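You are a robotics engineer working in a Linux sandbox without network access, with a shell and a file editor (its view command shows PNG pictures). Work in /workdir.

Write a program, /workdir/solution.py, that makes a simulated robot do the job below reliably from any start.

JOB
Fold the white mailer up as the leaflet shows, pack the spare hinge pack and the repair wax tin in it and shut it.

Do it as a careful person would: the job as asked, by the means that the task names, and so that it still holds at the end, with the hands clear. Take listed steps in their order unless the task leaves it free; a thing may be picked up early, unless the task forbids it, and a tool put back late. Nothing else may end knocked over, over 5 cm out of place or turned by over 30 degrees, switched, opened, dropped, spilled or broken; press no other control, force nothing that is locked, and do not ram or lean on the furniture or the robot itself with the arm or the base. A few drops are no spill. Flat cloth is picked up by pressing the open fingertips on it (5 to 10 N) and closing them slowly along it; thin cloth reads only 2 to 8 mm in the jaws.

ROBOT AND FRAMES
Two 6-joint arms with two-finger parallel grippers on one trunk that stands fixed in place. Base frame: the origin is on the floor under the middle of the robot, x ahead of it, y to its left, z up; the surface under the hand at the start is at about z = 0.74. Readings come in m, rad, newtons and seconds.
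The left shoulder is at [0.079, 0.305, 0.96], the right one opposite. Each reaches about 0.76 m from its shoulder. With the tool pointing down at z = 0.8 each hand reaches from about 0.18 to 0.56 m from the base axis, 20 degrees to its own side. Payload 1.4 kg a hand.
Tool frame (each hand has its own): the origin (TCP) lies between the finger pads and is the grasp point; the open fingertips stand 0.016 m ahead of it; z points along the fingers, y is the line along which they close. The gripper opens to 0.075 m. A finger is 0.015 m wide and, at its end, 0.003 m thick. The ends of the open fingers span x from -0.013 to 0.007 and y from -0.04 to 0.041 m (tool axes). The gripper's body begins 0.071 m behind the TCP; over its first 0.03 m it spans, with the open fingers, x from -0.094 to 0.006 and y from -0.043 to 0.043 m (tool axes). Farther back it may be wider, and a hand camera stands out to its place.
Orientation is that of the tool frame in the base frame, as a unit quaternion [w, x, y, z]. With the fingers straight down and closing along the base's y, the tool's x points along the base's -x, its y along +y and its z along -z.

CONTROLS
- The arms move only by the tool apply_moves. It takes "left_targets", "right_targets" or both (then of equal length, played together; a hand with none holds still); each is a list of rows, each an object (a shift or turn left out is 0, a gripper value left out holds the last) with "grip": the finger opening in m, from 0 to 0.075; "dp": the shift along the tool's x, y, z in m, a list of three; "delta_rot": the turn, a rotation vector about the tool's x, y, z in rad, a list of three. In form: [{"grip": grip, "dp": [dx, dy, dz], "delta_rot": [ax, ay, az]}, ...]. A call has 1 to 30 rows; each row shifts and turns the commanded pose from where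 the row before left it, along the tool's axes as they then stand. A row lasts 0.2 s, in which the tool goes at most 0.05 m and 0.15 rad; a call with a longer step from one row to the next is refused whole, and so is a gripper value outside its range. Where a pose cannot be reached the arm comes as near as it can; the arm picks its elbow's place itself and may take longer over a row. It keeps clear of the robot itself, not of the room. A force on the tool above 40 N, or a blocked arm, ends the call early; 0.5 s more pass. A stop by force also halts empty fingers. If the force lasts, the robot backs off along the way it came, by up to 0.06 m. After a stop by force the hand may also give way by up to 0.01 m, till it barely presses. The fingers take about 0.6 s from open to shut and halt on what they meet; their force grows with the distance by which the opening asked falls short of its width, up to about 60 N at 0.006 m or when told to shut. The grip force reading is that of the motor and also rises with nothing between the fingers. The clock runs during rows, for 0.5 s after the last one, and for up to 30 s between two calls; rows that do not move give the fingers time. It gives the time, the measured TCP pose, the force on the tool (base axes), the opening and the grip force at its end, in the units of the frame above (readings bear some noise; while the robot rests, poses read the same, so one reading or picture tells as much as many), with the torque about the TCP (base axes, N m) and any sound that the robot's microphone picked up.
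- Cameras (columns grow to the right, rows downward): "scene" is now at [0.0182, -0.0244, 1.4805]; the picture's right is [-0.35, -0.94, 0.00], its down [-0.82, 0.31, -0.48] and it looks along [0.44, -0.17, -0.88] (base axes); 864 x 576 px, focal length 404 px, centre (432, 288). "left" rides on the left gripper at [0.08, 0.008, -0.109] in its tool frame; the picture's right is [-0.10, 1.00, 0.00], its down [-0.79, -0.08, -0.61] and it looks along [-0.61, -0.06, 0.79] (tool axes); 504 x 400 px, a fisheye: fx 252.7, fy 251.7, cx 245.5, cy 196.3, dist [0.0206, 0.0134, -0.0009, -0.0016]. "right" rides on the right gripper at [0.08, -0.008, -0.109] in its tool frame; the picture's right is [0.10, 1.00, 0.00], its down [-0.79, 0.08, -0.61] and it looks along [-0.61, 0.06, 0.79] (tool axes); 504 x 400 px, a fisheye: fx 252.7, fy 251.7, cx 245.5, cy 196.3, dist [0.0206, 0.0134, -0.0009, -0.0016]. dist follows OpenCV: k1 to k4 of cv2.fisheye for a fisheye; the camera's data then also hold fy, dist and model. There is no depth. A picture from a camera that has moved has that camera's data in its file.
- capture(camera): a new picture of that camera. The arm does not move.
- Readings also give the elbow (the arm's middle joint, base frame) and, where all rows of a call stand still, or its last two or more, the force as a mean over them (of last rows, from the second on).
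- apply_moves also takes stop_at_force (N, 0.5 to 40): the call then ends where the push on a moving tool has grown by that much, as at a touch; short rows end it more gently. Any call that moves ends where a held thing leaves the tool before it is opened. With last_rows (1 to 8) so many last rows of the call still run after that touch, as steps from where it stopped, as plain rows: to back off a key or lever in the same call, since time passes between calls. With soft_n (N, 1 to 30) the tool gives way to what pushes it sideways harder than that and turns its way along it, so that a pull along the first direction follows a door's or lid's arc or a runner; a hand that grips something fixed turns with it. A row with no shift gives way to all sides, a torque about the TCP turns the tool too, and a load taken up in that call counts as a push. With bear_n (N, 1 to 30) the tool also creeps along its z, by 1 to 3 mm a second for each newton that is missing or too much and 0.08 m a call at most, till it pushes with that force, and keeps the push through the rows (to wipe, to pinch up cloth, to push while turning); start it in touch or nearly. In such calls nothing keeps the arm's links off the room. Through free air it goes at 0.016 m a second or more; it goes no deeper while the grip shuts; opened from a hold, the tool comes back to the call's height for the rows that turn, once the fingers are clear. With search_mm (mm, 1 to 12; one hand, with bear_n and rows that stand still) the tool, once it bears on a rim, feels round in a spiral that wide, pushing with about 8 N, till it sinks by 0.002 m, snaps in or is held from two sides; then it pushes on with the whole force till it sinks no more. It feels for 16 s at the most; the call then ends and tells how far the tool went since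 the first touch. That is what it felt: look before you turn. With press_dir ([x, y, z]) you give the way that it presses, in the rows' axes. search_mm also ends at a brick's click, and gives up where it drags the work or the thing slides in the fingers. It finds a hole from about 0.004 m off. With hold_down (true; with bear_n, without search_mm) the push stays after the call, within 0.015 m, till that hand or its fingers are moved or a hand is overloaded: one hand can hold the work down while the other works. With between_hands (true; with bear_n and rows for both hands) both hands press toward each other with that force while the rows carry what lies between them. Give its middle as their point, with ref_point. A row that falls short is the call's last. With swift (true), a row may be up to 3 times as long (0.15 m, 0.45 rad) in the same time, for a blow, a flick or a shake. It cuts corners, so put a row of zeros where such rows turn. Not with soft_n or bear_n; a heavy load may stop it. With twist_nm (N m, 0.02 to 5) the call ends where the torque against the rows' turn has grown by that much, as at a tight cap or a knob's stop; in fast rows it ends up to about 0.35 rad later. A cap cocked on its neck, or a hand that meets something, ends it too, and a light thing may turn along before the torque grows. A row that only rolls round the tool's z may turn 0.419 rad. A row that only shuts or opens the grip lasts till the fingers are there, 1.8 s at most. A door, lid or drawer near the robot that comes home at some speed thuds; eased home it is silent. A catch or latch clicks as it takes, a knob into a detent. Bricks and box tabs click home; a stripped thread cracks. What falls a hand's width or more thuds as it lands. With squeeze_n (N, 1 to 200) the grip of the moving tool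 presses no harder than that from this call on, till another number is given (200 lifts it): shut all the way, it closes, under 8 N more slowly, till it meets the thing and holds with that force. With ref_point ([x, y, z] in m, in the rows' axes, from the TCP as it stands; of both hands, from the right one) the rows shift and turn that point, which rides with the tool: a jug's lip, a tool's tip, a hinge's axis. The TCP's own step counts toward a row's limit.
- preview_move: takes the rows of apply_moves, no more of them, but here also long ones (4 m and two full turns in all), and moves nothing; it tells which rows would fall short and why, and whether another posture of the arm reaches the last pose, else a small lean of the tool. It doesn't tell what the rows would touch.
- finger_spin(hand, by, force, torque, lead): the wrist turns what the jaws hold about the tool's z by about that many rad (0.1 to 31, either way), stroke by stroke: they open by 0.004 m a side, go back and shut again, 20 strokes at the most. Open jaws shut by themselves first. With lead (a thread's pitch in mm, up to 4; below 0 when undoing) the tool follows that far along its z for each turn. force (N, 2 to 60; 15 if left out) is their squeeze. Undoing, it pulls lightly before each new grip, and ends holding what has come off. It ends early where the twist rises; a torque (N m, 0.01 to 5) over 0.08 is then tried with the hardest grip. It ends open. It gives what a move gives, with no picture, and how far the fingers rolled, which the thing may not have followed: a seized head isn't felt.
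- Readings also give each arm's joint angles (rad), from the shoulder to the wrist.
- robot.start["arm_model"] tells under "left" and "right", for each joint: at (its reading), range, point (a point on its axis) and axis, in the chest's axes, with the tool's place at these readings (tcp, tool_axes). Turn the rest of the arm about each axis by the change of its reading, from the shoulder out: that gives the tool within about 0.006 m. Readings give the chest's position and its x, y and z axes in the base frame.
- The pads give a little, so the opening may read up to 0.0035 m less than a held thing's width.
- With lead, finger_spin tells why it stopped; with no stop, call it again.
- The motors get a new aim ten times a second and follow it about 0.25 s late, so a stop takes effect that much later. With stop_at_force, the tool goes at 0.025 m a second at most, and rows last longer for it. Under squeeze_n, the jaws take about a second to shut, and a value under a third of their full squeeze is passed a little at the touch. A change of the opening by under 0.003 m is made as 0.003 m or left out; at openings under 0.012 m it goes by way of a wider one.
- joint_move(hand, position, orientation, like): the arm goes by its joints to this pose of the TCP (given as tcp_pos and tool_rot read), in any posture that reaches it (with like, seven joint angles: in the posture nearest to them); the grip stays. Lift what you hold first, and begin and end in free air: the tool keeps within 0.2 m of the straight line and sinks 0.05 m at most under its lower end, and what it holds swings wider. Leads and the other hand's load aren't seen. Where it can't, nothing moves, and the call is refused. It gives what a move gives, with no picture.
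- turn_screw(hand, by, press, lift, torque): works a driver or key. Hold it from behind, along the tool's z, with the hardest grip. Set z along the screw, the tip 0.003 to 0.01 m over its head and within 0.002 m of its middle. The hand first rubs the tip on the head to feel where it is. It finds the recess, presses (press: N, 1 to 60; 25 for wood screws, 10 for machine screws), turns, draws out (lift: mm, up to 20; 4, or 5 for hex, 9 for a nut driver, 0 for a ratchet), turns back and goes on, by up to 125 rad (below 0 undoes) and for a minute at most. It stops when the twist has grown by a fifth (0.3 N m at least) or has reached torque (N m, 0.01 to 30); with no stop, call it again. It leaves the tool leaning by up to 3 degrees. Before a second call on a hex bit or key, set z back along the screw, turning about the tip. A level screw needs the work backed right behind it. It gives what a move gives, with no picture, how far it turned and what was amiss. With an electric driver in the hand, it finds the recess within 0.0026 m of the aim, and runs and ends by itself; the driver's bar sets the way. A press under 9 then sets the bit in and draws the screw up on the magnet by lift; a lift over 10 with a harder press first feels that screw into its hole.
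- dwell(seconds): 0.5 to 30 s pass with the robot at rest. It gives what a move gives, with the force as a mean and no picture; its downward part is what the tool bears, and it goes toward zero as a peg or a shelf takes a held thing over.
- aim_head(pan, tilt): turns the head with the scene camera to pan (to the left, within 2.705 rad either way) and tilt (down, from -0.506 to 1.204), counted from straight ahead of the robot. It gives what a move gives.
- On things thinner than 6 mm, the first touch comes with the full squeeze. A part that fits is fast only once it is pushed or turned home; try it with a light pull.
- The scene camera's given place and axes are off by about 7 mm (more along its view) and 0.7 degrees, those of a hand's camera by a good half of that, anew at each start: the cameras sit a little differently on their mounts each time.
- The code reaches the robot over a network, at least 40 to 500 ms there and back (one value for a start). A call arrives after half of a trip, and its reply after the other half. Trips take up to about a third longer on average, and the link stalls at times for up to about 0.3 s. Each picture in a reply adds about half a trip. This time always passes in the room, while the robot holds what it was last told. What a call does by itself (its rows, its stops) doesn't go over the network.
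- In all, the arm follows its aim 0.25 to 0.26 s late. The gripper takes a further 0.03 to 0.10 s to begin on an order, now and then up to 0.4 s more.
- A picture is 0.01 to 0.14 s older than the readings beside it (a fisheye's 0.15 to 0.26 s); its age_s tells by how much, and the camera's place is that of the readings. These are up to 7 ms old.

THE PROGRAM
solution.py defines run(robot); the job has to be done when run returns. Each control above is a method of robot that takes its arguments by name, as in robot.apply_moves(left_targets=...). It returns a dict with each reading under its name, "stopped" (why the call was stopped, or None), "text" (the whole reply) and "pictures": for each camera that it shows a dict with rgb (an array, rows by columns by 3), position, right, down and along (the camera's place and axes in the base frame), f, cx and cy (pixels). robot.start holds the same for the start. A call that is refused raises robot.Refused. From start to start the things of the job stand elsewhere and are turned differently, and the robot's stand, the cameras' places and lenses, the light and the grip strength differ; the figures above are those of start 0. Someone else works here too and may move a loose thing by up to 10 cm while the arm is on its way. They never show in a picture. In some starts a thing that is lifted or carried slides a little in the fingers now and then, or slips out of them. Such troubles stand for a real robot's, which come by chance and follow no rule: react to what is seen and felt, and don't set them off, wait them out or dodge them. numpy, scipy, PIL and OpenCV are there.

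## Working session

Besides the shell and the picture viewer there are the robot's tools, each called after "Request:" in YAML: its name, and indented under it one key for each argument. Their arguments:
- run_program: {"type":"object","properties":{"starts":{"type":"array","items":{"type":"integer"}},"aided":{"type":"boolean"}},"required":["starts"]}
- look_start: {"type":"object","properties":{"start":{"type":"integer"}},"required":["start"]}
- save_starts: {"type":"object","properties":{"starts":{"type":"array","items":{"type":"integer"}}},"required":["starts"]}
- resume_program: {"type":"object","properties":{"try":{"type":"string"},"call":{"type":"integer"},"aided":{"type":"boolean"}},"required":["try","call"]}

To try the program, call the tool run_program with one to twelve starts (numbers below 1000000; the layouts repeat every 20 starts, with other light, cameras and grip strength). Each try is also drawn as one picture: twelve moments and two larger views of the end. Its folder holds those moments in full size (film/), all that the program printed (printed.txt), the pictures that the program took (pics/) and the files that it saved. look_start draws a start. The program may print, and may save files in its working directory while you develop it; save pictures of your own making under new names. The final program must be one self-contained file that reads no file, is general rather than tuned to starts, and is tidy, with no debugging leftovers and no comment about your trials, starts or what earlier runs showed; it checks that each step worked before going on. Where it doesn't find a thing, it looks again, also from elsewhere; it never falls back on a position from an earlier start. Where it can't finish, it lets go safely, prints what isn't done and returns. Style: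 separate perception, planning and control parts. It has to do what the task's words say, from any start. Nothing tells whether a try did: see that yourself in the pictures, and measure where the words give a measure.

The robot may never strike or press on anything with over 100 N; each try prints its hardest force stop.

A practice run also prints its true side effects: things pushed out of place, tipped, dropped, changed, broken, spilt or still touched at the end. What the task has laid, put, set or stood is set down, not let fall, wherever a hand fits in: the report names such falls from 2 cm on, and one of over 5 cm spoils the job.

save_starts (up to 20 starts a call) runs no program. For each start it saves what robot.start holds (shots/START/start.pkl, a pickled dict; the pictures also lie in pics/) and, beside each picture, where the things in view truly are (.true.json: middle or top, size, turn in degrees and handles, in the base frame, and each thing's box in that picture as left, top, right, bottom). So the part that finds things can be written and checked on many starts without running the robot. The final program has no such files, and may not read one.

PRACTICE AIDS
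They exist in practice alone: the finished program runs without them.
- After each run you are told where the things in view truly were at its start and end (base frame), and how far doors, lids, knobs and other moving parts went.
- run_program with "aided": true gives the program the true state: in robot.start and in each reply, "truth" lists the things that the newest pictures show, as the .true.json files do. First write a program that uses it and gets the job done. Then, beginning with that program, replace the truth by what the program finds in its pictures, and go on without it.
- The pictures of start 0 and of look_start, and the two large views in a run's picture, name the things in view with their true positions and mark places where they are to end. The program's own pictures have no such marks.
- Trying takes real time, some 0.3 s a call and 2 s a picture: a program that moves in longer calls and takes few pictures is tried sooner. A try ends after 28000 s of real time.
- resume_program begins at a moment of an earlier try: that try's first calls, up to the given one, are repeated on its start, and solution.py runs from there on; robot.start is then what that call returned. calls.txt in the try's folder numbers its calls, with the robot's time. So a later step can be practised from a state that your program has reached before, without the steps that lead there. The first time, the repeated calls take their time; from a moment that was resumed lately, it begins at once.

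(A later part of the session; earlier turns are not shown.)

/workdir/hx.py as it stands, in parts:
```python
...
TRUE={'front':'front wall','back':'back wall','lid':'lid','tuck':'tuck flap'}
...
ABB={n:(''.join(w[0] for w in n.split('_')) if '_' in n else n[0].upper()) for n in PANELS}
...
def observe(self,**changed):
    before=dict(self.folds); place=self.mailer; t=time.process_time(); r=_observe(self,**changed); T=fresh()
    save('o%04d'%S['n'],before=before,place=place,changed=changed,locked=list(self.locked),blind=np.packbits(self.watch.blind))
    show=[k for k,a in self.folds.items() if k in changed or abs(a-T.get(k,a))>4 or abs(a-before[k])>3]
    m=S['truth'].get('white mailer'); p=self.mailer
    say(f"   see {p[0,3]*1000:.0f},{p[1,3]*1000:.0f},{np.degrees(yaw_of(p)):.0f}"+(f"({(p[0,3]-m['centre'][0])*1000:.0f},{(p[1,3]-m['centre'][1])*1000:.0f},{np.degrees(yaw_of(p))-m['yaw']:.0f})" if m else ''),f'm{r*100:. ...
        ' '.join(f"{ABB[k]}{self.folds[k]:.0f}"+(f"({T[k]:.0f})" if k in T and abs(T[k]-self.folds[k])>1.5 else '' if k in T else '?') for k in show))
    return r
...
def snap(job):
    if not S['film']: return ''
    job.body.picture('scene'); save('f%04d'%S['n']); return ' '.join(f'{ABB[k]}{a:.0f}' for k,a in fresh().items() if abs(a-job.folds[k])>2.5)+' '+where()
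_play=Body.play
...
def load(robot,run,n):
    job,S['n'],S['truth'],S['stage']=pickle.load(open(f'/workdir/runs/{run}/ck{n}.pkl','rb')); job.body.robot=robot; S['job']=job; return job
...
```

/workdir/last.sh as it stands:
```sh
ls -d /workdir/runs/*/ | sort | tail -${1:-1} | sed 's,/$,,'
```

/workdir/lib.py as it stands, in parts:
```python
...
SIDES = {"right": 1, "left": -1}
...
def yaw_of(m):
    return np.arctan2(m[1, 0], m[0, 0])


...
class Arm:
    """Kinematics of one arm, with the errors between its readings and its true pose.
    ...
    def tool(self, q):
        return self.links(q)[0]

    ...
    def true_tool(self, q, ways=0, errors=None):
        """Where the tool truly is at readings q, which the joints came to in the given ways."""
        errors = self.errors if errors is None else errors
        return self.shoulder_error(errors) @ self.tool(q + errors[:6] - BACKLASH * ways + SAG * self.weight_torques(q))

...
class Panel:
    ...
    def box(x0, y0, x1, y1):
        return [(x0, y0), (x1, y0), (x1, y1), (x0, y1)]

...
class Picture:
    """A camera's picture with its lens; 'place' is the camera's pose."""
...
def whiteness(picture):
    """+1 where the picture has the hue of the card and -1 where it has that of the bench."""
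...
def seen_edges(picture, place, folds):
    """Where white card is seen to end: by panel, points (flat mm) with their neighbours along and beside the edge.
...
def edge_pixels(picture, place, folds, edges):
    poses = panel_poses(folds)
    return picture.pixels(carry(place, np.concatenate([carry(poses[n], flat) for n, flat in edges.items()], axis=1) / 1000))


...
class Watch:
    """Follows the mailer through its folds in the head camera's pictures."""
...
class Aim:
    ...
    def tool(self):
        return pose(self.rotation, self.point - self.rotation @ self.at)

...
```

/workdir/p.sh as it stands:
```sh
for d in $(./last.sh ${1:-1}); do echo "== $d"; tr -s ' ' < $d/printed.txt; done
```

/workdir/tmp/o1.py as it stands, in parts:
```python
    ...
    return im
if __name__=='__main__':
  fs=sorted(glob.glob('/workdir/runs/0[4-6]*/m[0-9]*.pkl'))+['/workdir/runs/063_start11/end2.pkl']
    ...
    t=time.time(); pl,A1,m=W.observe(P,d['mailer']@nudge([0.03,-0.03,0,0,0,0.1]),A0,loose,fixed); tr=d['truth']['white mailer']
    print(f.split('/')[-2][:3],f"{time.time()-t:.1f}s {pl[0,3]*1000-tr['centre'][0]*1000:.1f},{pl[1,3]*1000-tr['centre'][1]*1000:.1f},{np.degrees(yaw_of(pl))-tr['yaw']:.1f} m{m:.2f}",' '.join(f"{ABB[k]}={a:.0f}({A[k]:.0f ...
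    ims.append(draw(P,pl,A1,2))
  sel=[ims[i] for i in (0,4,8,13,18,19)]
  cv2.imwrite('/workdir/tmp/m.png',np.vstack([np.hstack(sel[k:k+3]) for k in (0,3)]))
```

Request:
run_program:
  starts: [11,7,15]
  aided: true

```text
start 11: the program ran to its end; ended at 782 s after 356 calls; force stops 0; side effects: spares box is still touched; spares box right back ear is still touched; picture: runs/064_start11/film.png
truly, at the start (base frame, m): white mailer middle [0.395, 0.06, 0.741], turned -97.0 degrees; spare hinge pack middle [0.352, 0.373, 0.75], turned -128.0 degrees; white mailer inside top [0.399, 0.06, 0.743], turned -97.0 degrees; repair wax tin middle [0.491, -0.223, 0.749], turned -63.0 degrees; white mailer left front ear middle [0.315, 0.207, 0.741], turned to -0.0 degrees (shut 90.0, open 0.0); white mailer front wall middle [0.297, 0.073, 0.741], turned to 0.0 degrees (shut 90.0, open 0.0); white mailer left outer wall middle [0.413, 0.2, 0.741], turned to 0.0 degrees (shut 90.0, open 0.0); white mailer left wall top middle [0.418, 0.236, 0.741], turned to 0.0 degrees (shut 90.0, open 0.0); white mailer left inner wall middle [0.422, 0.271, 0.741], turned to 0.0 degrees (shut 90.0, open 0.0); white mailer left back ear middle [0.509, 0.181, 0.741], turned to 0.0 degrees (shut 90.0, open 0.0); white mailer right front ear middle [0.28, -0.061, 0.741], turned to -0.0 degrees (shut 90.0, open 0.0); white mailer back wall middle [0.493, 0.048, 0.741], turned to -0.0 degrees (shut 90.0, open 0.0); white mailer right outer wall middle [0.376, -0.079, 0.741], turned to 0.0 degrees (shut 90.0, open 0.0); white mailer right inner wall middle [0.367, -0.15, 0.741], turned to 0.0 degrees (shut 90.0, open 0.0); white mailer right wall top middle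 [0.372, -0.115, 0.741], turned to 0.0 degrees (shut 90.0, open 0.0); white mailer right back ear middle [0.474, -0.086, 0.741], turned to 0.0 degrees (shut 90.0, open 0.0)
truly, at the end (base frame, m): white mailer middle [0.371, -0.013, 0.741], turned -91.0 degrees; spare hinge pack middle [0.413, 0.426, 0.75], turned -124.0 degrees; white mailer inside top [0.375, -0.013, 0.743], turned -91.0 degrees; repair wax tin middle [0.407, -0.44, 0.749], turned -95.0 degrees; white mailer right back ear middle [0.461, -0.147, 0.764], turned to 24.5 degrees (shut 90.0, open 0.0); white mailer right lid wing middle [0.56, -0.137, 0.785], turned to -0.1 degrees (shut 90.0, open 0.0); white mailer back wall middle [0.469, -0.015, 0.752], turned to 19.6 degrees (shut 90.0, open 0.0); white mailer front wall middle [0.302, -0.012, 0.774], turned to 85.4 degrees (shut 90.0, open 0.0); white mailer left outer wall middle [0.373, 0.128, 0.742], turned to 0.1 degrees (shut 90.0, open 0.0); white mailer left back ear middle [0.469, 0.12, 0.753], turned to 1.1 degrees (shut 90.0, open 0.0); white mailer right outer wall middle [0.369, -0.154, 0.742], turned to 0.0 degrees (shut 90.0, open 0.0); white mailer left front ear middle [0.291, 0.119, 0.772], turned to -27.3 degrees (shut 90.0, open 0.0); white mailer left wall top middle [0.374, 0.164, 0.742], turned to 0.3 degrees (shut 90.0, open 0.0); white mailer right wall top middle [0.369, -0.19, 0.742], turned to 0.7 degrees (shut 90.0, open 0.0); white mailer lid middle [0.56, -0.016, 0.785], turned to -0.4 degrees (shut 90.0, open 0.0); white mailer right inner wall middle [0.368, -0.225, 0.742], turned to 0.5 degrees (shut 90.0, open 0.0)
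truly, parts that move: white mailer left front ear turns from 90 (shut) to 0 (open) degrees: -0 at the start, -55.3 to -0 on the way, -27.3 at the end; white mailer front wall turns from 90 (shut) to 0 (open) degrees: 0 at the start, 0 to 154.7 on the way, 85.4 at the end; white mailer left outer wall turns from 90 (shut) to 0 (open) degrees: 0 at the start, 0 to 1.4 on the way, 0.1 at the end; white mailer left wall top turns from 90 (shut) to 0 (open) degrees: 0 at the start, 0 to 0.4 on the way, 0.3 at the end; white mailer left inner wall turns from 90 (shut) to 0 (open) degrees: 0 at the start, 0 to 0 on the way, -0 at the end; white mailer left back ear turns from 90 (shut) to 0 (open) degrees: 0 at the start, 0 to 1.4 on the way, 1.1 at the end; white mailer right front ear turns from 90 (shut) to 0 (open) degrees: -0 at the start, -55.6 to 68.3 on the way, -29.8 at the end; white mailer back wall turns from 90 (shut) to 0 (open) degrees: -0 at the start, -0 to 66.4 on the way, 19.6 at the end

start 7: the program ran to its end; ended at 332 s after 172 calls; force stops 0; side effects: spares box is still touched; spares box right back ear is still touched; picture: runs/064_start7/film.png
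truly, at the start (base frame, m): white mailer middle [0.348, -0.082, 0.741], turned -80.0 degrees; spare hinge pack middle [0.376, 0.283, 0.75], turned 69.0 degrees; white mailer inside top [0.352, -0.081, 0.743], turned -80.0 degrees; repair wax tin middle [0.483, -0.503, 0.749], turned -126.0 degrees; white mailer right front ear middle [0.274, -0.231, 0.741], turned to -0.0 degrees (shut 90.0, open 0.0); white mailer right outer wall middle [0.371, -0.221, 0.741], turned to 0.0 degrees (shut 90.0, open 0.0); white mailer right wall top middle [0.377, -0.256, 0.741], turned to 0.0 degrees (shut 90.0, open 0.0); white mailer right inner wall middle [0.383, -0.291, 0.741], turned to 0.0 degrees (shut 90.0, open 0.0); white mailer left wall top middle [0.318, 0.093, 0.741], turned to 0.0 degrees (shut 90.0, open 0.0); white mailer left outer wall middle [0.324, 0.057, 0.741], turned to 0.0 degrees (shut 90.0, open 0.0); white mailer left front ear middle [0.229, 0.035, 0.741], turned to -0.0 degrees (shut 90.0, open 0.0); white mailer left inner wall middle [0.313, 0.127, 0.741], turned to 0.0 degrees (shut 90.0, open 0.0); white mailer right back ear middle [0.467, -0.199, 0.741], turned to 0.0 degrees (shut 90.0, open 0.0); white mailer front wall middle [0.25, -0.098, 0.741], turned to 0.0 degrees (shut 90.0, open 0.0); white mailer left back ear middle [0.422, 0.067, 0.741], turned to 0.0 degrees (shut 90.0, open 0.0); white mailer back wall middle [0.446, -0.065, 0.741], turned to -0.0 degrees (shut 90.0, open 0.0)
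truly, at the end (base frame, m): white mailer middle [0.378, -0.005, 0.741], turned -89.0 degrees; spare hinge pack middle [0.419, 0.426, 0.75], turned 91.0 degrees; white mailer inside top [0.382, -0.005, 0.743], turned -89.0 degrees; white mailer right back ear middle [0.477, -0.132, 0.761], turned to 40.7 degrees (shut 90.0, open 0.0); white mailer front wall middle [0.31, -0.006, 0.774], turned to 86.6 degrees (shut 90.0, open 0.0); white mailer right lid wing middle [0.577, -0.124, 0.742], turned to 0.0 degrees (shut 90.0, open 0.0); white mailer left outer wall middle [0.377, 0.136, 0.742], turned to 0.6 degrees (shut 90.0, open 0.0); white mailer back wall middle [0.477, -0.004, 0.741], turned to 0.0 degrees (shut 90.0, open 0.0); white mailer right outer wall middle [0.38, -0.146, 0.741], turned to -0.0 degrees (shut 90.0, open 0.0); white mailer left front ear middle [0.297, 0.127, 0.772], turned to -22.4 degrees (shut 90.0, open 0.0); white mailer right wall top middle [0.38, -0.182, 0.742], turned to 1.0 degrees (shut 90.0, open 0.0); white mailer left wall top middle [0.377, 0.172, 0.742], turned to 0.6 degrees (shut 90.0, open 0.0); white mailer left back ear middle [0.475, 0.131, 0.742], turned to 1.3 degrees (shut 90.0, open 0.0); white mailer right inner wall middle [0.38, -0.217, 0.743], turned to 0.8 degrees (shut 90.0, open 0.0); white mailer lid middle [0.575, -0.003, 0.741], turned to -0.0 degrees (shut 90.0, open 0.0); white mailer left inner wall middle [0.376, 0.207, 0.743], turned to -0.0 degrees (shut 90.0, open 0.0)
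truly, parts that move: white mailer right front ear turns from 90 (shut) to 0 (open) degrees: -0 at the start, -47 to 70.2 on the way, -14.4 at the end; white mailer right outer wall turns from 90 (shut) to 0 (open) degrees: 0 at the start, -6.7 to 0 on the way, -0 at the end; white mailer right wall top turns from 90 (shut) to 0 (open) degrees: 0 at the start, 0 to 4.4 on the way, 1 at the end; white mailer right inner wall turns from 90 (shut) to 0 (open) degrees: 0 at the start, 0 to 0.8 on the way, 0.8 at the end; white mailer left wall top turns from 90 (shut) to 0 (open) degrees: 0 at the start, 0 to 0.6 on the way, 0.6 at the end; white mailer left outer wall turns from 90 (shut) to 0 (open) degrees: 0 at the start, 0 to 1.6 on the way, 0.6 at the end; white mailer left front ear turns from 90 (shut) to 0 (open) degrees: -0 at the start, -46.4 to -0 on the way, -22.4 at the end; white mailer left inner wall turns from 90 (shut) to 0 (open) degrees: 0 at the start, 0 to 0 on the way, -0 at the end

start 15: the program ran to its end; ended at 686 s after 339 calls; force stops 0; side effects: none; picture: runs/064_start15/film.png
truly, at the start (base frame, m): white mailer middle [0.412, -0.143, 0.741], turned -120.0 degrees; spare hinge pack middle [0.57, 0.234, 0.75], turned -9.0 degrees; white mailer inside top [0.415, -0.145, 0.743], turned -120.0 degrees; repair wax tin middle [0.539, -0.463, 0.749], turned 162.0 degrees; white mailer right inner wall middle [0.306, -0.326, 0.741], turned to 0.0 degrees (shut 90.0, open 0.0); white mailer right wall top middle [0.324, -0.296, 0.741], turned to 0.0 degrees (shut 90.0, open 0.0); white mailer right outer wall middle [0.342, -0.265, 0.741], turned to 0.0 degrees (shut 90.0, open 0.0); white mailer right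 back ear middle [0.429, -0.308, 0.741], turned to 0.0 degrees (shut 90.0, open 0.0); white mailer right front ear middle [0.26, -0.211, 0.741], turned to -0.0 degrees (shut 90.0, open 0.0); white mailer right lid wing middle [0.523, -0.347, 0.741], turned to 0.0 degrees (shut 90.0, open 0.0)
truly, at the end (base frame, m): white mailer middle [0.36, 0.005, 0.741], turned -91.0 degrees; spare hinge pack middle [0.409, 0.433, 0.75], turned 3.0 degrees; white mailer inside top [0.364, 0.005, 0.743], turned -91.0 degrees; repair wax tin middle [0.4, -0.418, 0.749], turned 161.0 degrees; white mailer right inner wall middle [0.356, -0.207, 0.741], turned to 0.0 degrees (shut 90.0, open 0.0); white mailer left inner wall middle [0.364, 0.217, 0.742], turned to 0.0 degrees (shut 90.0, open 0.0); white mailer right wall top middle [0.357, -0.172, 0.742], turned to -0.0 degrees (shut 90.0, open 0.0); white mailer right front ear middle [0.26, -0.119, 0.763], turned to 45.0 degrees (shut 90.0, open 0.0); white mailer left wall top middle [0.364, 0.182, 0.742], turned to -0.0 degrees (shut 90.0, open 0.0); white mailer left front ear middle [0.265, 0.142, 0.742], turned to 0.0 degrees (shut 90.0, open 0.0); white mailer right outer wall middle [0.357, -0.136, 0.742], turned to 0.0 degrees (shut 90.0, open 0.0); white mailer left outer wall middle [0.363, 0.146, 0.742], turned to 0.0 degrees (shut 90.0, open 0.0)
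truly, parts that move: white mailer right inner wall turns from 90 (shut) to 0 (open) degrees: 0 at the start, 0 to 0 on the way, 0 at the end; white mailer right wall top turns from 90 (shut) to 0 (open) degrees: 0 at the start, 0 to 0 on the way, -0 at the end; white mailer right outer wall turns from 90 (shut) to 0 (open) degrees: 0 at the start, 0 to 0 on the way, 0 at the end; white mailer right back ear turns from 90 (shut) to 0 (open) degrees: 0 at the start, 0 to 0.1 on the way, 0 at the end; white mailer right front ear turns from 90 (shut) to 0 (open) degrees: -0 at the start, -0 to 80.6 on the way, 45 at the end; white mailer right lid wing turns from 90 (shut) to 0 (open) degrees: 0 at the start, 0 to 0 on the way, 0 at the end; white mailer front wall turns from 90 (shut) to 0 (open) degrees: 0 at the start, 0 to 0 on the way, -0 at the end; white mailer back wall turns from 90 (shut) to 0 (open) degrees: -0 at the start, -0 to 0.1 on the way, 0 at the end
```

```bash
cd /workdir; sh p.sh 3 | cut -c1-200
```

```text
== /workdir/runs/064_start11
 see 371,-6,-90(2,5,-0) m94 
107 r lift_wall front
 see 372,-6,-90(3,5,-0) m94 F14? rfe21(17)
134 r push_front_wall 153
 see 372,-7,-90(2,5,0) m91 F88? rfe-29 lfe-30
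169 r lift_wall back
 see 407,-10,-91(32,2,-1) m26 F95? B-2? L-1? rfe-20(-30) rbe-7? lfe-20(-30)
198 r lift_wall back
the right hand can't reach [ 0.514 -0.171 0.783]
 see 394,-12,-91(21,0,-0) m54 F104? B-6? T9? rw-5? rfe-27(-30) rbe-10? lfe-21(-27)
222 r lift_wall back
the right hand can't reach [ 0.502 -0.174 0.78 ]
 see 401,-13,-91(26,-1,-0) m58 F111? B-6? T13? rbe-12? lfe-18(-27)
245 r lift_wall back
the right hand can't reach [ 0.509 -0.175 0.78 ]
 see 400,-13,-91(25,-1,-0) m58 B-4? rbe-12? lfe-19(-27)
268 r lift_wall back
the right hand can't reach [ 0.507 -0.175 0.781]
 see 400,-13,-91(25,0,-0) m58 B-4? rbe-12? lfe-18(-27)
291 r lift_wall back
the right hand can't reach [ 0.506 -0.175 0.782]
 see 398,-13,-91(23,0,-0) m58 B-3? rbe-12? lfe-19(-27)
316 r lift_wall back
the right hand's jaws stand at 0.0 mm
 see 396,-13,-91(21,0,-0) m58 B-2? rbe-11? lfe-20(-27)
342 r lift_wall back
Traceback (most recent call last):
 File "/workdir/hx.py", line 69, in play
 try: _play(self,name,[m])
 ~~~~~^^^^^^^^^^^^^^^
 File "/workdir/lib.py", line 804, in play
 if np.linalg.norm(hand.miss()) > move.slack:
 ~~~~~~~~~^^
 File "/workdir/lib.py", line 687, in miss
 return self.tip() - carry(self.arm.true_tool(self.goal), self.at)
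 ~~~~~~~~^^
 File "/workdir/lib.py", line 683, in tip
 return carry(self.tool(), self.at)
 ~~~~~~~~~^^
 File "/workdir/lib.py", line 680, in tool
 return self.arm.true_tool(self.q, self.ways)
 ~~~~~~~~~~~~~~~~~~^^^^^^^^^^^^^^^^^^^
 File "/workdir/lib.py", line 183, in true_tool
 return self.shoulder_error(errors) @ self.tool(q + errors[:6] - BACKLASH * ways + SAG * self.weight_torques(q))
 ~~^~~~~~~~~~~~
TypeError: unsupported operand type(s) for +: 'NoneType' and 'float'

During handling of the above exception, another exception occurred:

Traceback (most recent call last):
 File "/workdir/lib.py", line 1352, in work
 self.body.play(name, moves)
 ~~~~~~~~~~~~~~^^^^^^^^^^^^^
 File "/workdir/hx.py", line 71, in play
 if S['job'].mailer is not None and not m.aims[0].effort: tr(' ',S['n'],f'm{i}',state(S['job'],name),snap(S['job']) if S['job'].watch else '')
 ~~~~~^^^^^^^^^^^^^^^
 File "/workdir/hx.py", line 62, in state
 return f"{h[0]}[{i(site.local(hand.tip()))}] m[{i(R@hand.miss()*1000*site.mirror)}] P[{i(R@(hand.push+load)*site.mirror)}] F[{i(R@S['last'][h+'_wrist_force']*site.mirror)}] w{hand.width*1000:.1f}"
 ~~~~~~~~^^
 File "/workdir/lib.py", line 683, in tip
 return carry(self.tool(), self.at)
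 ~~~~~~~~~^^
 File "/workdir/lib.py", line 680, in tool
 return self.arm.true_tool(self.q, self.ways)
 ~~~~~~~~~~~~~~~~~~^^^^^^^^^^^^^^^^^^^
 File "/workdir/lib.py", line 183, in true_tool
 return self.shoulder_error(errors) @ self.tool(q + errors[:6] - BACKLASH * ways + SAG * self.weight_torques(q))
 ~~^~~~~~~~~~~~
TypeError: unsupported operand type(s) for +: 'NoneType' and 'float'

During handling of the above exception, another exception occurred:

Traceback (most recent call last):
 File "/workdir/hx.py", line 88, in run
 try: f(robot)
 ~^^^^^^^
 File "solution.py", line 5, in run
 stages(new(robot))
 ~~~~~~^^^^^^^^^^^^
 File "/workdir/hx.py", line 84, in stages
 if first<=i<=last: S['stage']=i; stage()
 ~~~~~^^
 File "/workdir/lib.py", line 1618, in <lambda>
 yield "standing the back wall up", lambda: (self.keep_in_place(BLANK_PLACE), self.stand_wall("back"))
 ~~~~~~~~~~~~~~~^^^^^^^^
 File "/workdir/lib.py", line 1501, in stand_wall
 self.work("right", lambda site: lift_wall(site, wall), lift_hold)
 ~~~~~~~~~^^^^^^^^^^^^^^^^^^^^^^^^^^^^^^^^^^^^^^^^^^^^^^^^^^^^^^^^
 File "/workdir/hx.py", line 49, in work
 ckpt(self); say(S['n'],side[0],name_of(plan)); return _work(self,side,plan,*a,**k)
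 ~~~~~^^^^^^^^^^^^^^^^^^^^^^^
 File "/workdir/lib.py", line 1359, in work
 self.retire(name, READY)
 ~~~~~~~~~~~^^^^^^^^^^^^^
 File "/workdir/lib.py", line 1336, in retire
 step()
 ~~~~^^
 File "/workdir/lib.py", line 1334, in <lambda>
 for step in (lambda: self.back_off(name), *(lambda q=q: self.go(q, name) for q in postures)):
 ~~~~~~~~~~~~~^^^^^^
 File "/workdir/lib.py", line 1324, in back_off
 here = Aim(hand.tip(), hand.arm.true_tool(hand.goal)[:3, :3], hand.at)
 ~~~~~~~~^^
 File "/workdir/lib.py", line 683, in tip
 return carry(self.tool(), self.at)
 ~~~~~~~~~^^
 File "/workdir/lib.py", line 680, in tool
 return self.arm.true_tool(self.q, self.ways)
 ~~~~~~~~~~~~~~~~~~^^^^^^^^^^^^^^^^^^^
 File "/workdir/lib.py", line 183, in true_tool
 return self.shoulder_error(errors) @ self.tool(q + errors[:6] - BACKLASH * ways + SAG * self.weight_torques(q))
 ~~^~~~~~~~~~~~
TypeError: unsupported operand type(s) for +: 'NoneType' and 'float'
 
== /workdir/runs/064_start15
 see 358,1,-91(-2,-4,-0) m88 
149 r lift_wall front
 ! 164 right hand out of reach, approached as far as the arm can: row 13 (row 13: the arm would meet the robot's body; short by 0.014 m and 0.052 rad)
a move was cut short: out of reach
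 see 359,2,-91(-1,-3,-0) m86 F1? rfe-1(31)
173 r lift_wall front
 ! 188 right hand out of reach, approached as far as the arm can: row 13 (row 13: the arm would meet the robot's body; short by 0.012 m and 0.052 rad)
a move was cut short: out of reach
 see 359,2,-91(-1,-3,-0) m85 F1? rfe-12(39)
197 r lift_wall front
 ! 212 right hand out of reach, approached as far as the arm can: row 13 (row 13: the arm would meet the robot's body; short by 0.014 m and 0.07 rad)
a move was cut short: out of reach
 see 359,2,-91(-1,-3,-0) m85 F1? rfe-15(41)
221 r lift_wall front
 ! 236 right hand out of reach, approached as far as the arm can: row 13 (row 13: the arm would meet the robot's body; short by 0.014 m and 0.07 rad)
a move was cut short: out of reach
 see 359,2,-91(-1,-3,-0) m85 F1? rfe-16(42)
245 r lift_wall front
 ! 259 right hand out of reach, approached as far as the arm can: row 13 (row 13: the arm would meet the robot's body; short by 0.014 m and 0.07 rad)
a move was cut short: out of reach
 see 359,2,-91(-1,-3,-0) m85 F1? rfe-16(44) lfe-4(0)
268 r lift_wall front
 ! 283 right hand out of reach, approached as far as the arm can: row 13 (row 13: the arm would meet the robot's body; short by 0.014 m and 0.07 rad)
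a move was cut short: out of reach
 see 359,2,-91(-1,-3,-0) m83 F1? rfe-16(44) lfe-4(0)
292 r lift_wall front
 ! 307 right hand out of reach, approached as far as the arm can: row 13 (row 13: the arm would meet the robot's body; short by 0.015 m and 0.07 rad)
a move was cut short: out of reach
 see 359,2,-91(-1,-3,-0) m83 F1? rfe-16(45)
316 r lift_wall front
 ! 330 right hand out of reach, approached as far as the arm can: row 13 (row 13: the arm would meet the robot's body; short by 0.014 m and 0.07 rad)
a move was cut short: out of reach
 see 359,1,-91(-1,-4,-0) m83 F1? rfe-15(45)
TROUBLE 339 the front wall doesn't stand
 
== /workdir/runs/064_start7
 see 371,-0,-90(-9,6,0) m84 
96 r lift_wall front
 see 370,0,-90(-8,6,0) m87 F15? rfe21
123 r push_front_wall 153
 see 370,1,-89(-8,6,-0) m70 F86? rfe-15 lfe-25(-22)
158 r lift_wall back
Traceback (most recent call last):
 File "/workdir/hx.py", line 69, in play
 try: _play(self,name,[m])
 ~~~~~^^^^^^^^^^^^^^^
 File "/workdir/lib.py", line 804, in play
 if np.linalg.norm(hand.miss()) > move.slack:
 ~~~~~~~~~^^
 File "/workdir/lib.py", line 687, in miss
 return self.tip() - carry(self.arm.true_tool(self.goal), self.at)
 ~~~~~~~~^^
 File "/workdir/lib.py", line 683, in tip
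 return carry(self.tool(), self.at)
 ~~~~~~~~~^^
 File "/workdir/lib.py", line 680, in tool
 return self.arm.true_tool(self.q, self.ways)
 ~~~~~~~~~~~~~~~~~~^^^^^^^^^^^^^^^^^^^
 File "/workdir/lib.py", line 183, in true_tool
 return self.shoulder_error(errors) @ self.tool(q + errors[:6] - BACKLASH * ways + SAG * self.weight_torques(q))
 ~~^~~~~~~~~~~~
TypeError: unsupported operand type(s) for +: 'NoneType' and 'float'

During handling of the above exception, another exception occurred:

Traceback (most recent call last):
 File "/workdir/lib.py", line 1352, in work
 self.body.play(name, moves)
 ~~~~~~~~~~~~~~^^^^^^^^^^^^^
 File "/workdir/hx.py", line 71, in play
 if S['job'].mailer is not None and not m.aims[0].effort: tr(' ',S['n'],f'm{i}',state(S['job'],name),snap(S['job']) if S['job'].watch else '')
 ~~~~~^^^^^^^^^^^^^^^
 File "/workdir/hx.py", line 62, in state
 return f"{h[0]}[{i(site.local(hand.tip()))}] m[{i(R@hand.miss()*1000*site.mirror)}] P[{i(R@(hand.push+load)*site.mirror)}] F[{i(R@S['last'][h+'_wrist_force']*site.mirror)}] w{hand.width*1000:.1f}"
 ~~~~~~~~^^
 File "/workdir/lib.py", line 683, in tip
 return carry(self.tool(), self.at)
 ~~~~~~~~~^^
 File "/workdir/lib.py", line 680, in tool
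 return self.arm.true_tool(self.q, self.ways)
 ~~~~~~~~~~~~~~~~~~^^^^^^^^^^^^^^^^^^^
 File "/workdir/lib.py", line 183, in true_tool
 return self.shoulder_error(errors) @ self.tool(q + errors[:6] - BACKLASH * ways + SAG * self.weight_torques(q))
 ~~^~~~~~~~~~~~
TypeError: unsupported operand type(s) for +: 'NoneType' and 'float'

During handling of the above exception, another exception occurred:

Traceback (most recent call last):
 File "/workdir/hx.py", line 88, in run
 try: f(robot)
 ~^^^^^^^
 File "solution.py", line 5, in run
 stages(new(robot))
 ~~~~~~^^^^^^^^^^^^
 File "/workdir/hx.py", line 84, in stages
 if first<=i<=last: S['stage']=i; stage()
 ~~~~~^^
 File "/workdir/lib.py", line 1618, in <lambda>
 yield "standing the back wall up", lambda: (self.keep_in_place(BLANK_PLACE), self.stand_wall("back"))
 ~~~~~~~~~~~~~~~^^^^^^^^
 File "/workdir/lib.py", line 1501, in stand_wall
 self.work("right", lambda site: lift_wall(site, wall), lift_hold)
 ~~~~~~~~~^^^^^^^^^^^^^^^^^^^^^^^^^^^^^^^^^^^^^^^^^^^^^^^^^^^^^^^^
 File "/workdir/hx.py", line 49, in work
 ckpt(self); say(S['n'],side[0],name_of(plan)); return _work(self,side,plan,*a,**k)
 ~~~~~^^^^^^^^^^^^^^^^^^^^^^^
 File "/workdir/lib.py", line 1359, in work
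 self.retire(name, READY)
 ~~~~~~~~~~~^^^^^^^^^^^^^
 File "/workdir/lib.py", line 1336, in retire
 step()
 ~~~~^^
 File "/workdir/lib.py", line 1334, in <lambda>
 for step in (lambda: self.back_off(name), *(lambda q=q: self.go(q, name) for q in postures)):
 ~~~~~~~~~~~~~^^^^^^
 File "/workdir/lib.py", line 1324, in back_off
 here = Aim(hand.tip(), hand.arm.true_tool(hand.goal)[:3, :3], hand.at)
 ~~~~~~~~^^
 File "/workdir/lib.py", line 683, in tip
 return carry(self.tool(), self.at)
 ~~~~~~~~~^^
 File "/workdir/lib.py", line 680, in tool
 return self.arm.true_tool(self.q, self.ways)
 ~~~~~~~~~~~~~~~~~~^^^^^^^^^^^^^^^^^^^
 File "/workdir/lib.py", line 183, in true_tool
 return self.shoulder_error(errors) @ self.tool(q + errors[:6] - BACKLASH * ways + SAG * self.weight_torques(q))
 ~~^~~~~~~~~~~~
TypeError: unsupported operand type(s) for +: 'NoneType' and 'float'
 
```

```bash
cd /workdir && cat > po.py <<'E'
"""re-run observe on saved pictures: po.py 'glob' [draw indices]"""
import sys,pickle,glob,time
from hx import *
def draw(P,place,folds,s=2,box=(280,130,590,370)):
    im=cv2.resize(P.rgb[box[1]:box[3],box[0]:box[2],::-1].copy(),None,fx=s,fy=s,interpolation=cv2.INTER_CUBIC)
    e,dark=seen_edges(P,place,folds)
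    for p,d in zip(edge_pixels(P,place,folds,e)[0],dark): cv2.circle(im,tuple(np.round((p-box[:2]+.5)*s-.5).astype(int)),1,(0,0,255) if d else (255,0,0),-1)
    return im
def get(f):
    d=pickle.load(open(f,'rb')); P=Picture(d); P.place=d['head']
    W=Watch.__new__(Watch); W.blind=np.unpackbits(d['blind']).reshape(P.blue.shape)
    T={k:d['truth'][v]['now'] for k,v in TRUE.items() if v in d['truth'] and d['truth'][v]['n']>=d['n']}
    return d,P,W,T
def redo(f):
    d,P,W,T=get(f); ch=d['changed']; t=time.time()
    pl,A,m=W.observe(P,d['place'],{**d['before'],**{k:v[1] for k,v in ch.items()}},{k:(v[0],v[2]) for k,v in ch.items()},d['locked'])
    c=d['truth'].get('white mailer')
    print(f[5:8],f.split('start')[1][:-4],f"{time.time()-t:.1f}s",c and f"{pl[0,3]*1000-c['centre'][0]*1000:.0f},{pl[1,3]*1000-c['centre'][1]*1000:.0f},{np.degrees(yaw_of(pl))-c['yaw']:.0f}",f"m{m*100:.0f}",' '.join(f"{ABB[k]}{a:.0f}"+(f"({T[k]:.0f})" if k in T else '?') for k,a in A.items() if k in ch or abs(a-T.get(k,a))>4))
    return d,P,W,pl,A
if __name__=='__main__':
    ims=[]
    for f in sorted(sum((glob.glob(g) for g in sys.argv[1:]),[])):
        d,P,W,pl,A=redo(f)
        w=np.repeat((whiteness(P)*(1-W.blind)*127+128).astype(np.uint8)[...,None],3,2)
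        ims.append(np.vstack([draw(P,pl,A),cv2.resize(w[130:370,280:590],None,fx=2,fy=2)]))
    cv2.imwrite('tmp/m.png',np.hstack(ims[:3]))
E
ls runs/064_start11/o* runs/064_start15/o* | tr '\n' ' '; python po.py runs/064_start11/o0198.pkl runs/064_start15/o0173.pkl runs/064_start7/o0158.pkl
```

```text
runs/064_start11/o0107.pkl runs/064_start11/o0134.pkl runs/064_start11/o0169.pkl runs/064_start11/o0198.pkl runs/064_start11/o0222.pkl runs/064_start11/o0245.pkl runs/064_start11/o0268.pkl runs/064_start11/o0291.pkl runs/064_start11/o0316.pkl runs/064_start11/o0342.pkl runs/064_start15/o0149.pkl runs/064_start15/o0173.pkl runs/064_start15/o0197.pkl runs/064_start15/o0221.pkl runs/064_start15/o0245.pkl runs/064_start15/o0268.pkl runs/064_start15/o0292.pkl runs/064_start15/o0316.pkl runs/064_start15/o0339.pkl 064 11/o0198 0.9s 32,2,-1 m26 B-2? rfe-20(-30) rbe-7? lfe-20(-30)
064 15/o0173 0.9s -1,-3,-0 m86 F1? rfe-1(31)
064 7/o0158 1.5s -8,6,-0 m70 F86? rfe-15(-14) lfe-25(-22)
```

View /workdir/tmp/m.png

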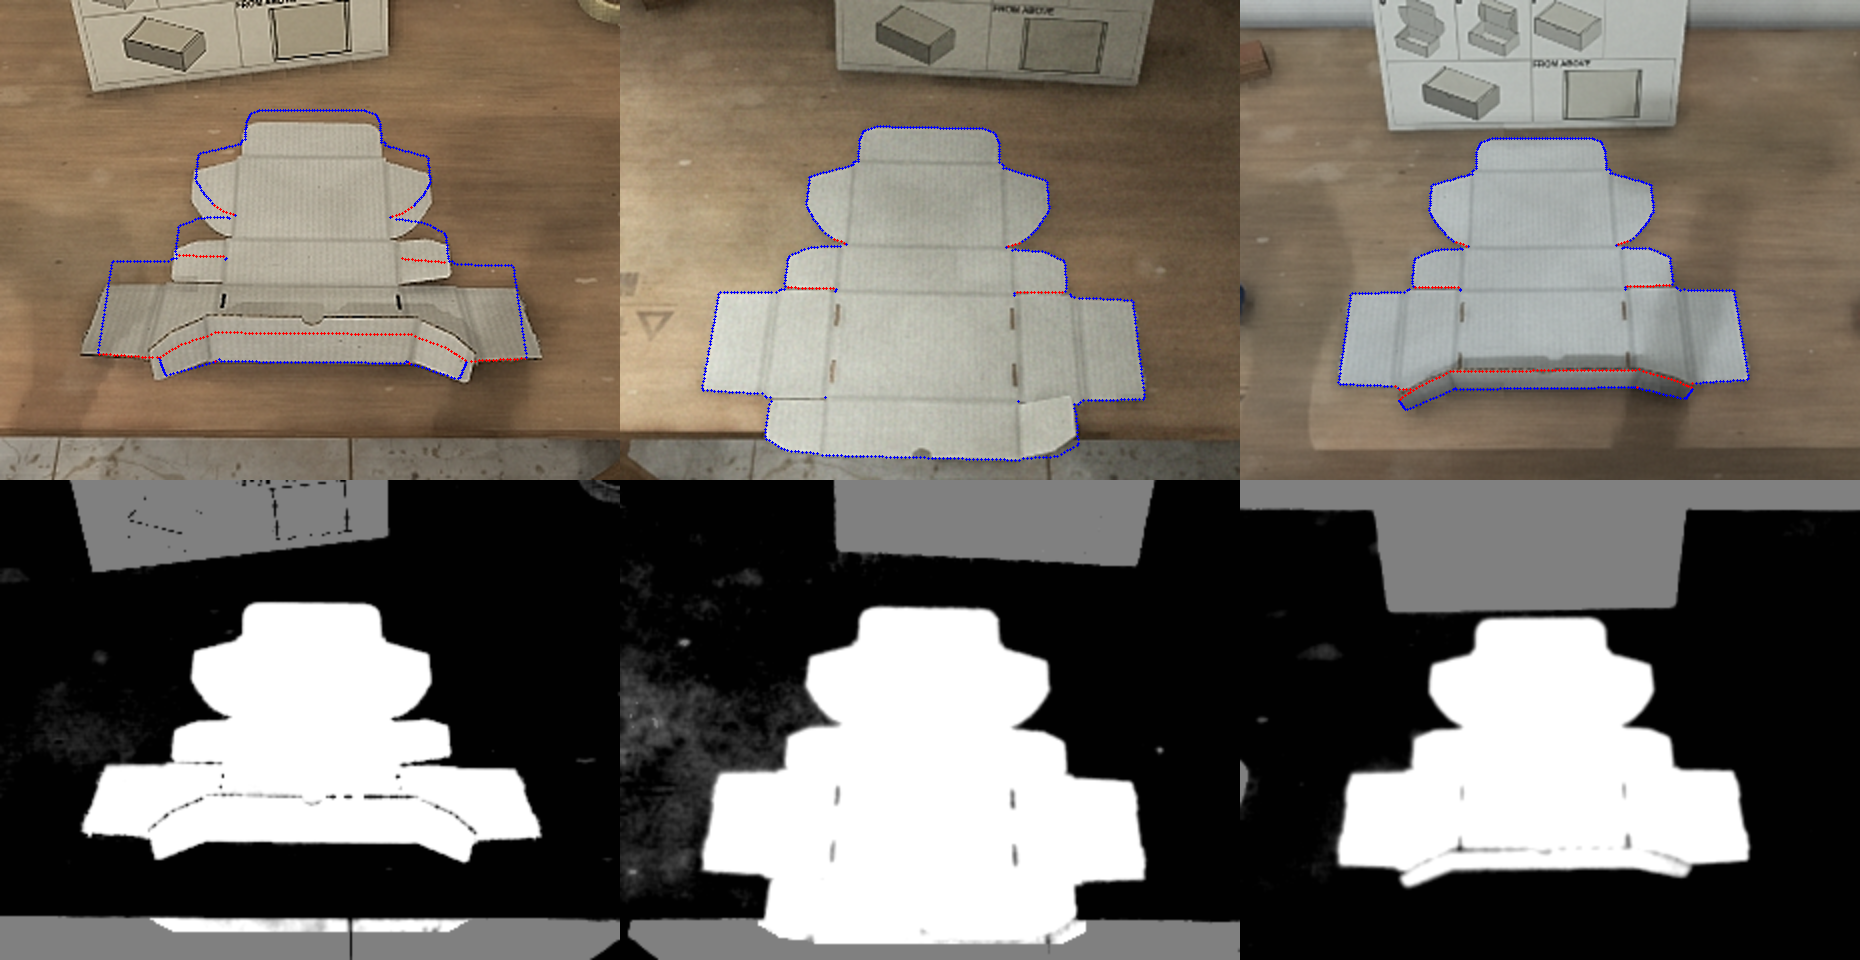

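```bash
cd /workdir && cat > tmp/e1.py <<'E'
import sys,glob,pickle; sys.path.insert(0,'/workdir')
from lib import *
np.set_printoptions(precision=0,suppress=True,linewidth=200)
E={}
for f in sorted(glob.glob('runs/0[1-6]*/ck*.pkl')):
    try: job=pickle.load(open(f,'rb'))[0]
    except Exception as e: continue
    for h in SIDES:
        if np.abs(job.hands[h].arm.errors-Arm.USUAL).max()>0: E[f.split('start')[1].split('/')[0],h]=job.hands[h].arm.errors
for k,e in E.items():
    a=Arm(k[1]); a.errors=e; q=np.array([0.1,0.136,1.8,1.2,1.567,0.1]); q2=np.array([0.5,0.9,1.2,1.3,1.567,0.1])
    print(k,e[:12]*1000,(a.true_tool(q)-a.tool(q))[:3,3]*1000,(a.true_tool(q2)-a.tool(q2))[:3,3]*1000)
pickle.dump(E,open('tmp/errors.pkl','wb'))
E
python tmp/e1.py; grep -v "^  *[0-9]* m[012] l" runs/064_start7/trace.txt | tail -42 | tr -s ' ' | cut -c1-110
```

```text
('10', 'right') [  3.  12.   1. -17.  -6.  16.  -6.  -5.   0.   2. -22.   6.] [-1. -1.  1.] [-4.  0. -3.]
('10', 'left') [ -0.   3.   6. -30.  25.  27. -13.  -3.   1.  -1. -17.   1.] [-5. -1.  1.] [-4. -3. -2.]
('11', 'right') [ -3.   1.   7.   0. -28.  15.   3.   2.   0.   0. -14.  -6.] [2. 5. 1.] [ 2.  3. -1.]
('11', 'left') [  1.  -1.   7. -83.   5.  38. -15.   6.   5.  -3.  -8.  -2.] [5. 3. 2.] [ 1. -4. -5.]
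('15', 'right') [  0.  -6.   3. 100. -16.  10.  21.  -7.  -7.   3. -11.   1.] [-2. -6.  1.] [  2. -14.   6.]
('15', 'left') [  1.   8.   0. -12.  11. -40.  -5.  -6.  -0.  -5. -19.  -2.] [-0. -4.  1.] [ 1. -5. -2.]
('7', 'right') [  2.   3.   4. -16.   6.  -0. -10.   3.   1.   4. -12.   5.] [-6.  5.  1.] [-7.  7. -2.]
('7', 'left') [  2.  -5.  10.  84.  28. -53.  11.   2.  -5.   4. -16.  -5.] [-10.   9.   1.] [-3. 16.  5.]
 75 m0 r[218,86,40] m[-1,-2,0] P[0,0,0] F[-1,-6,0] w0.0 
 77 m1 r[218,89,8] m[0,1,0] P[0,0,0] F[0,-8,1] w0.0 
 78 m2 r[219,15,-1] m[0,-4,-1] P[0,-2,-2] F[1,6,1] w0.0 
 79 m3 r[218,30,2] m[-1,3,2] P[0,0,0] F[-1,-5,2] w0.0 
 90 m3 l[2,80,1] m[4,9,-2] P[-1,8,-14] F[3,-12,14] w0.0 
 see 371,-0,-90(-9,6,0) m84 
96 r lift_wall front
 103 m0 r[178,-97,41] m[4,-5,1] P[0,0,0] F[-1,0,2] w70.0 
 104 m1 r[174,-93,9] m[0,-1,1] P[0,0,0] F[-1,0,2] w70.0 
 105 m2 r[174,-92,1] m[0,0,1] P[0,0,-2] F[-1,0,5] w70.0 
 106 m3 r[166,-91,1] m[-2,1,1] P[-5,0,-2] F[8,-4,5] w70.5 
 107 m4 r[166,-91,1] m[-2,1,1] P[-5,0,0] F[7,-3,1] w70.5 
 108 m5 r[126,-91,60] m[-2,1,1] P[-2,0,-1] F[3,0,-1] w70.0 
 109 m6 r[182,-93,64] m[-1,-1,-1] P[0,0,0] F[-2,4,0] w70.0 
 110 m7 r[119,-107,26] m[0,0,-1] P[0,0,0] F[0,-1,-3] w12.0 
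 111 m8 r[119,-106,27] m[0,0,0] P[0,0,0] F[1,-2,0] w2.0 
 112 m9 r[119,-82,45] m[0,0,-1] P[0,0,0] F[1,-7,2] w2.0 
 113 m10 r[164,-81,83] m[-2,1,0] P[0,0,0] F[0,0,-2] w20.5 
 114 m11 r[147,-75,44] m[0,1,0] P[0,0,0] F[0,-1,-3] w0.0 
 see 370,0,-90(-8,6,0) m87 F15? rfe21
123 r push_front_wall 153
 130 m0 r[-19,-144,56] m[6,-4,0] P[0,0,0] F[-1,0,2] w70.0 
 131 m1 r[-24,-140,14] m[1,-1,1] P[0,0,0] F[1,0,2] w70.0 
 132 m2 r[-23,-140,6] m[2,-1,1] P[0,0,0] F[-1,0,2] w70.0 
 133 m3 r[-24,-125,10] m[1,5,5] P[0,4,1] F[4,-6,1] w70.3 
 134 m4 r[-24,-64,58] m[1,4,2] P[0,4,0] F[4,-8,0] w70.3 
 135 r[-24,-56,58] m[1,0,3] P[-1,5,-3] F[4,-9,3] w70.5 
 137 r[-24,-45,54] m[1,0,2] P[-2,6,-8] F[3,-6,9] w70.3 
 140 r[-24,-38,46] m[1,-2,-1] P[0,3,0] F[0,-1,-2] w70.3 
 143 r[-25,-31,39] m[0,-5,0] P[0,5,-4] F[3,-10,3] w70.5 
 146 r[-24,-24,32] m[1,-2,0] P[-2,7,-9] F[4,-9,10] w70.5 
 148 r[-25,-22,27] m[0,-3,0] P[-2,8,-11] F[3,-10,12] w70.5 
 149 m6 r[-26,-88,82] m[-1,2,1] P[0,0,0] F[0,1,-3] w70.0 
 see 370,1,-89(-8,6,-0) m70 F86? rfe-15 lfe-25(-22)
158 r lift_wall back
 165 m0 r[177,88,35] m[3,-4,-5] P[0,0,0] F[2,-6,0] w70.0 
 166 m1 r[174,90,8] m[0,-2,0] P[0,0,0] F[0,0,2] w70.0 
 167 m2 r[175,90,-1] m[1,-2,-1] P[0,0,-2] F[0,-3,7] w70.0 
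 168 m3 r[165,90,-1] m[-3,-2,-1] P[-5,0,-2] F[7,-6,2] w70.5 
 169 m4 r[165,90,1] m[-3,-2,0] P[-5,0,0] F[8,-7,1] w70.5 
 170 m5 r[121,96,57] m[-7,3,-2] P[-2,0,-1] F[3,-8,0] w70.0 
 171 m6 r[184,90,64] m[0,-2,-1] P[0,0,0] F[-2,7,0] w70.0 
```

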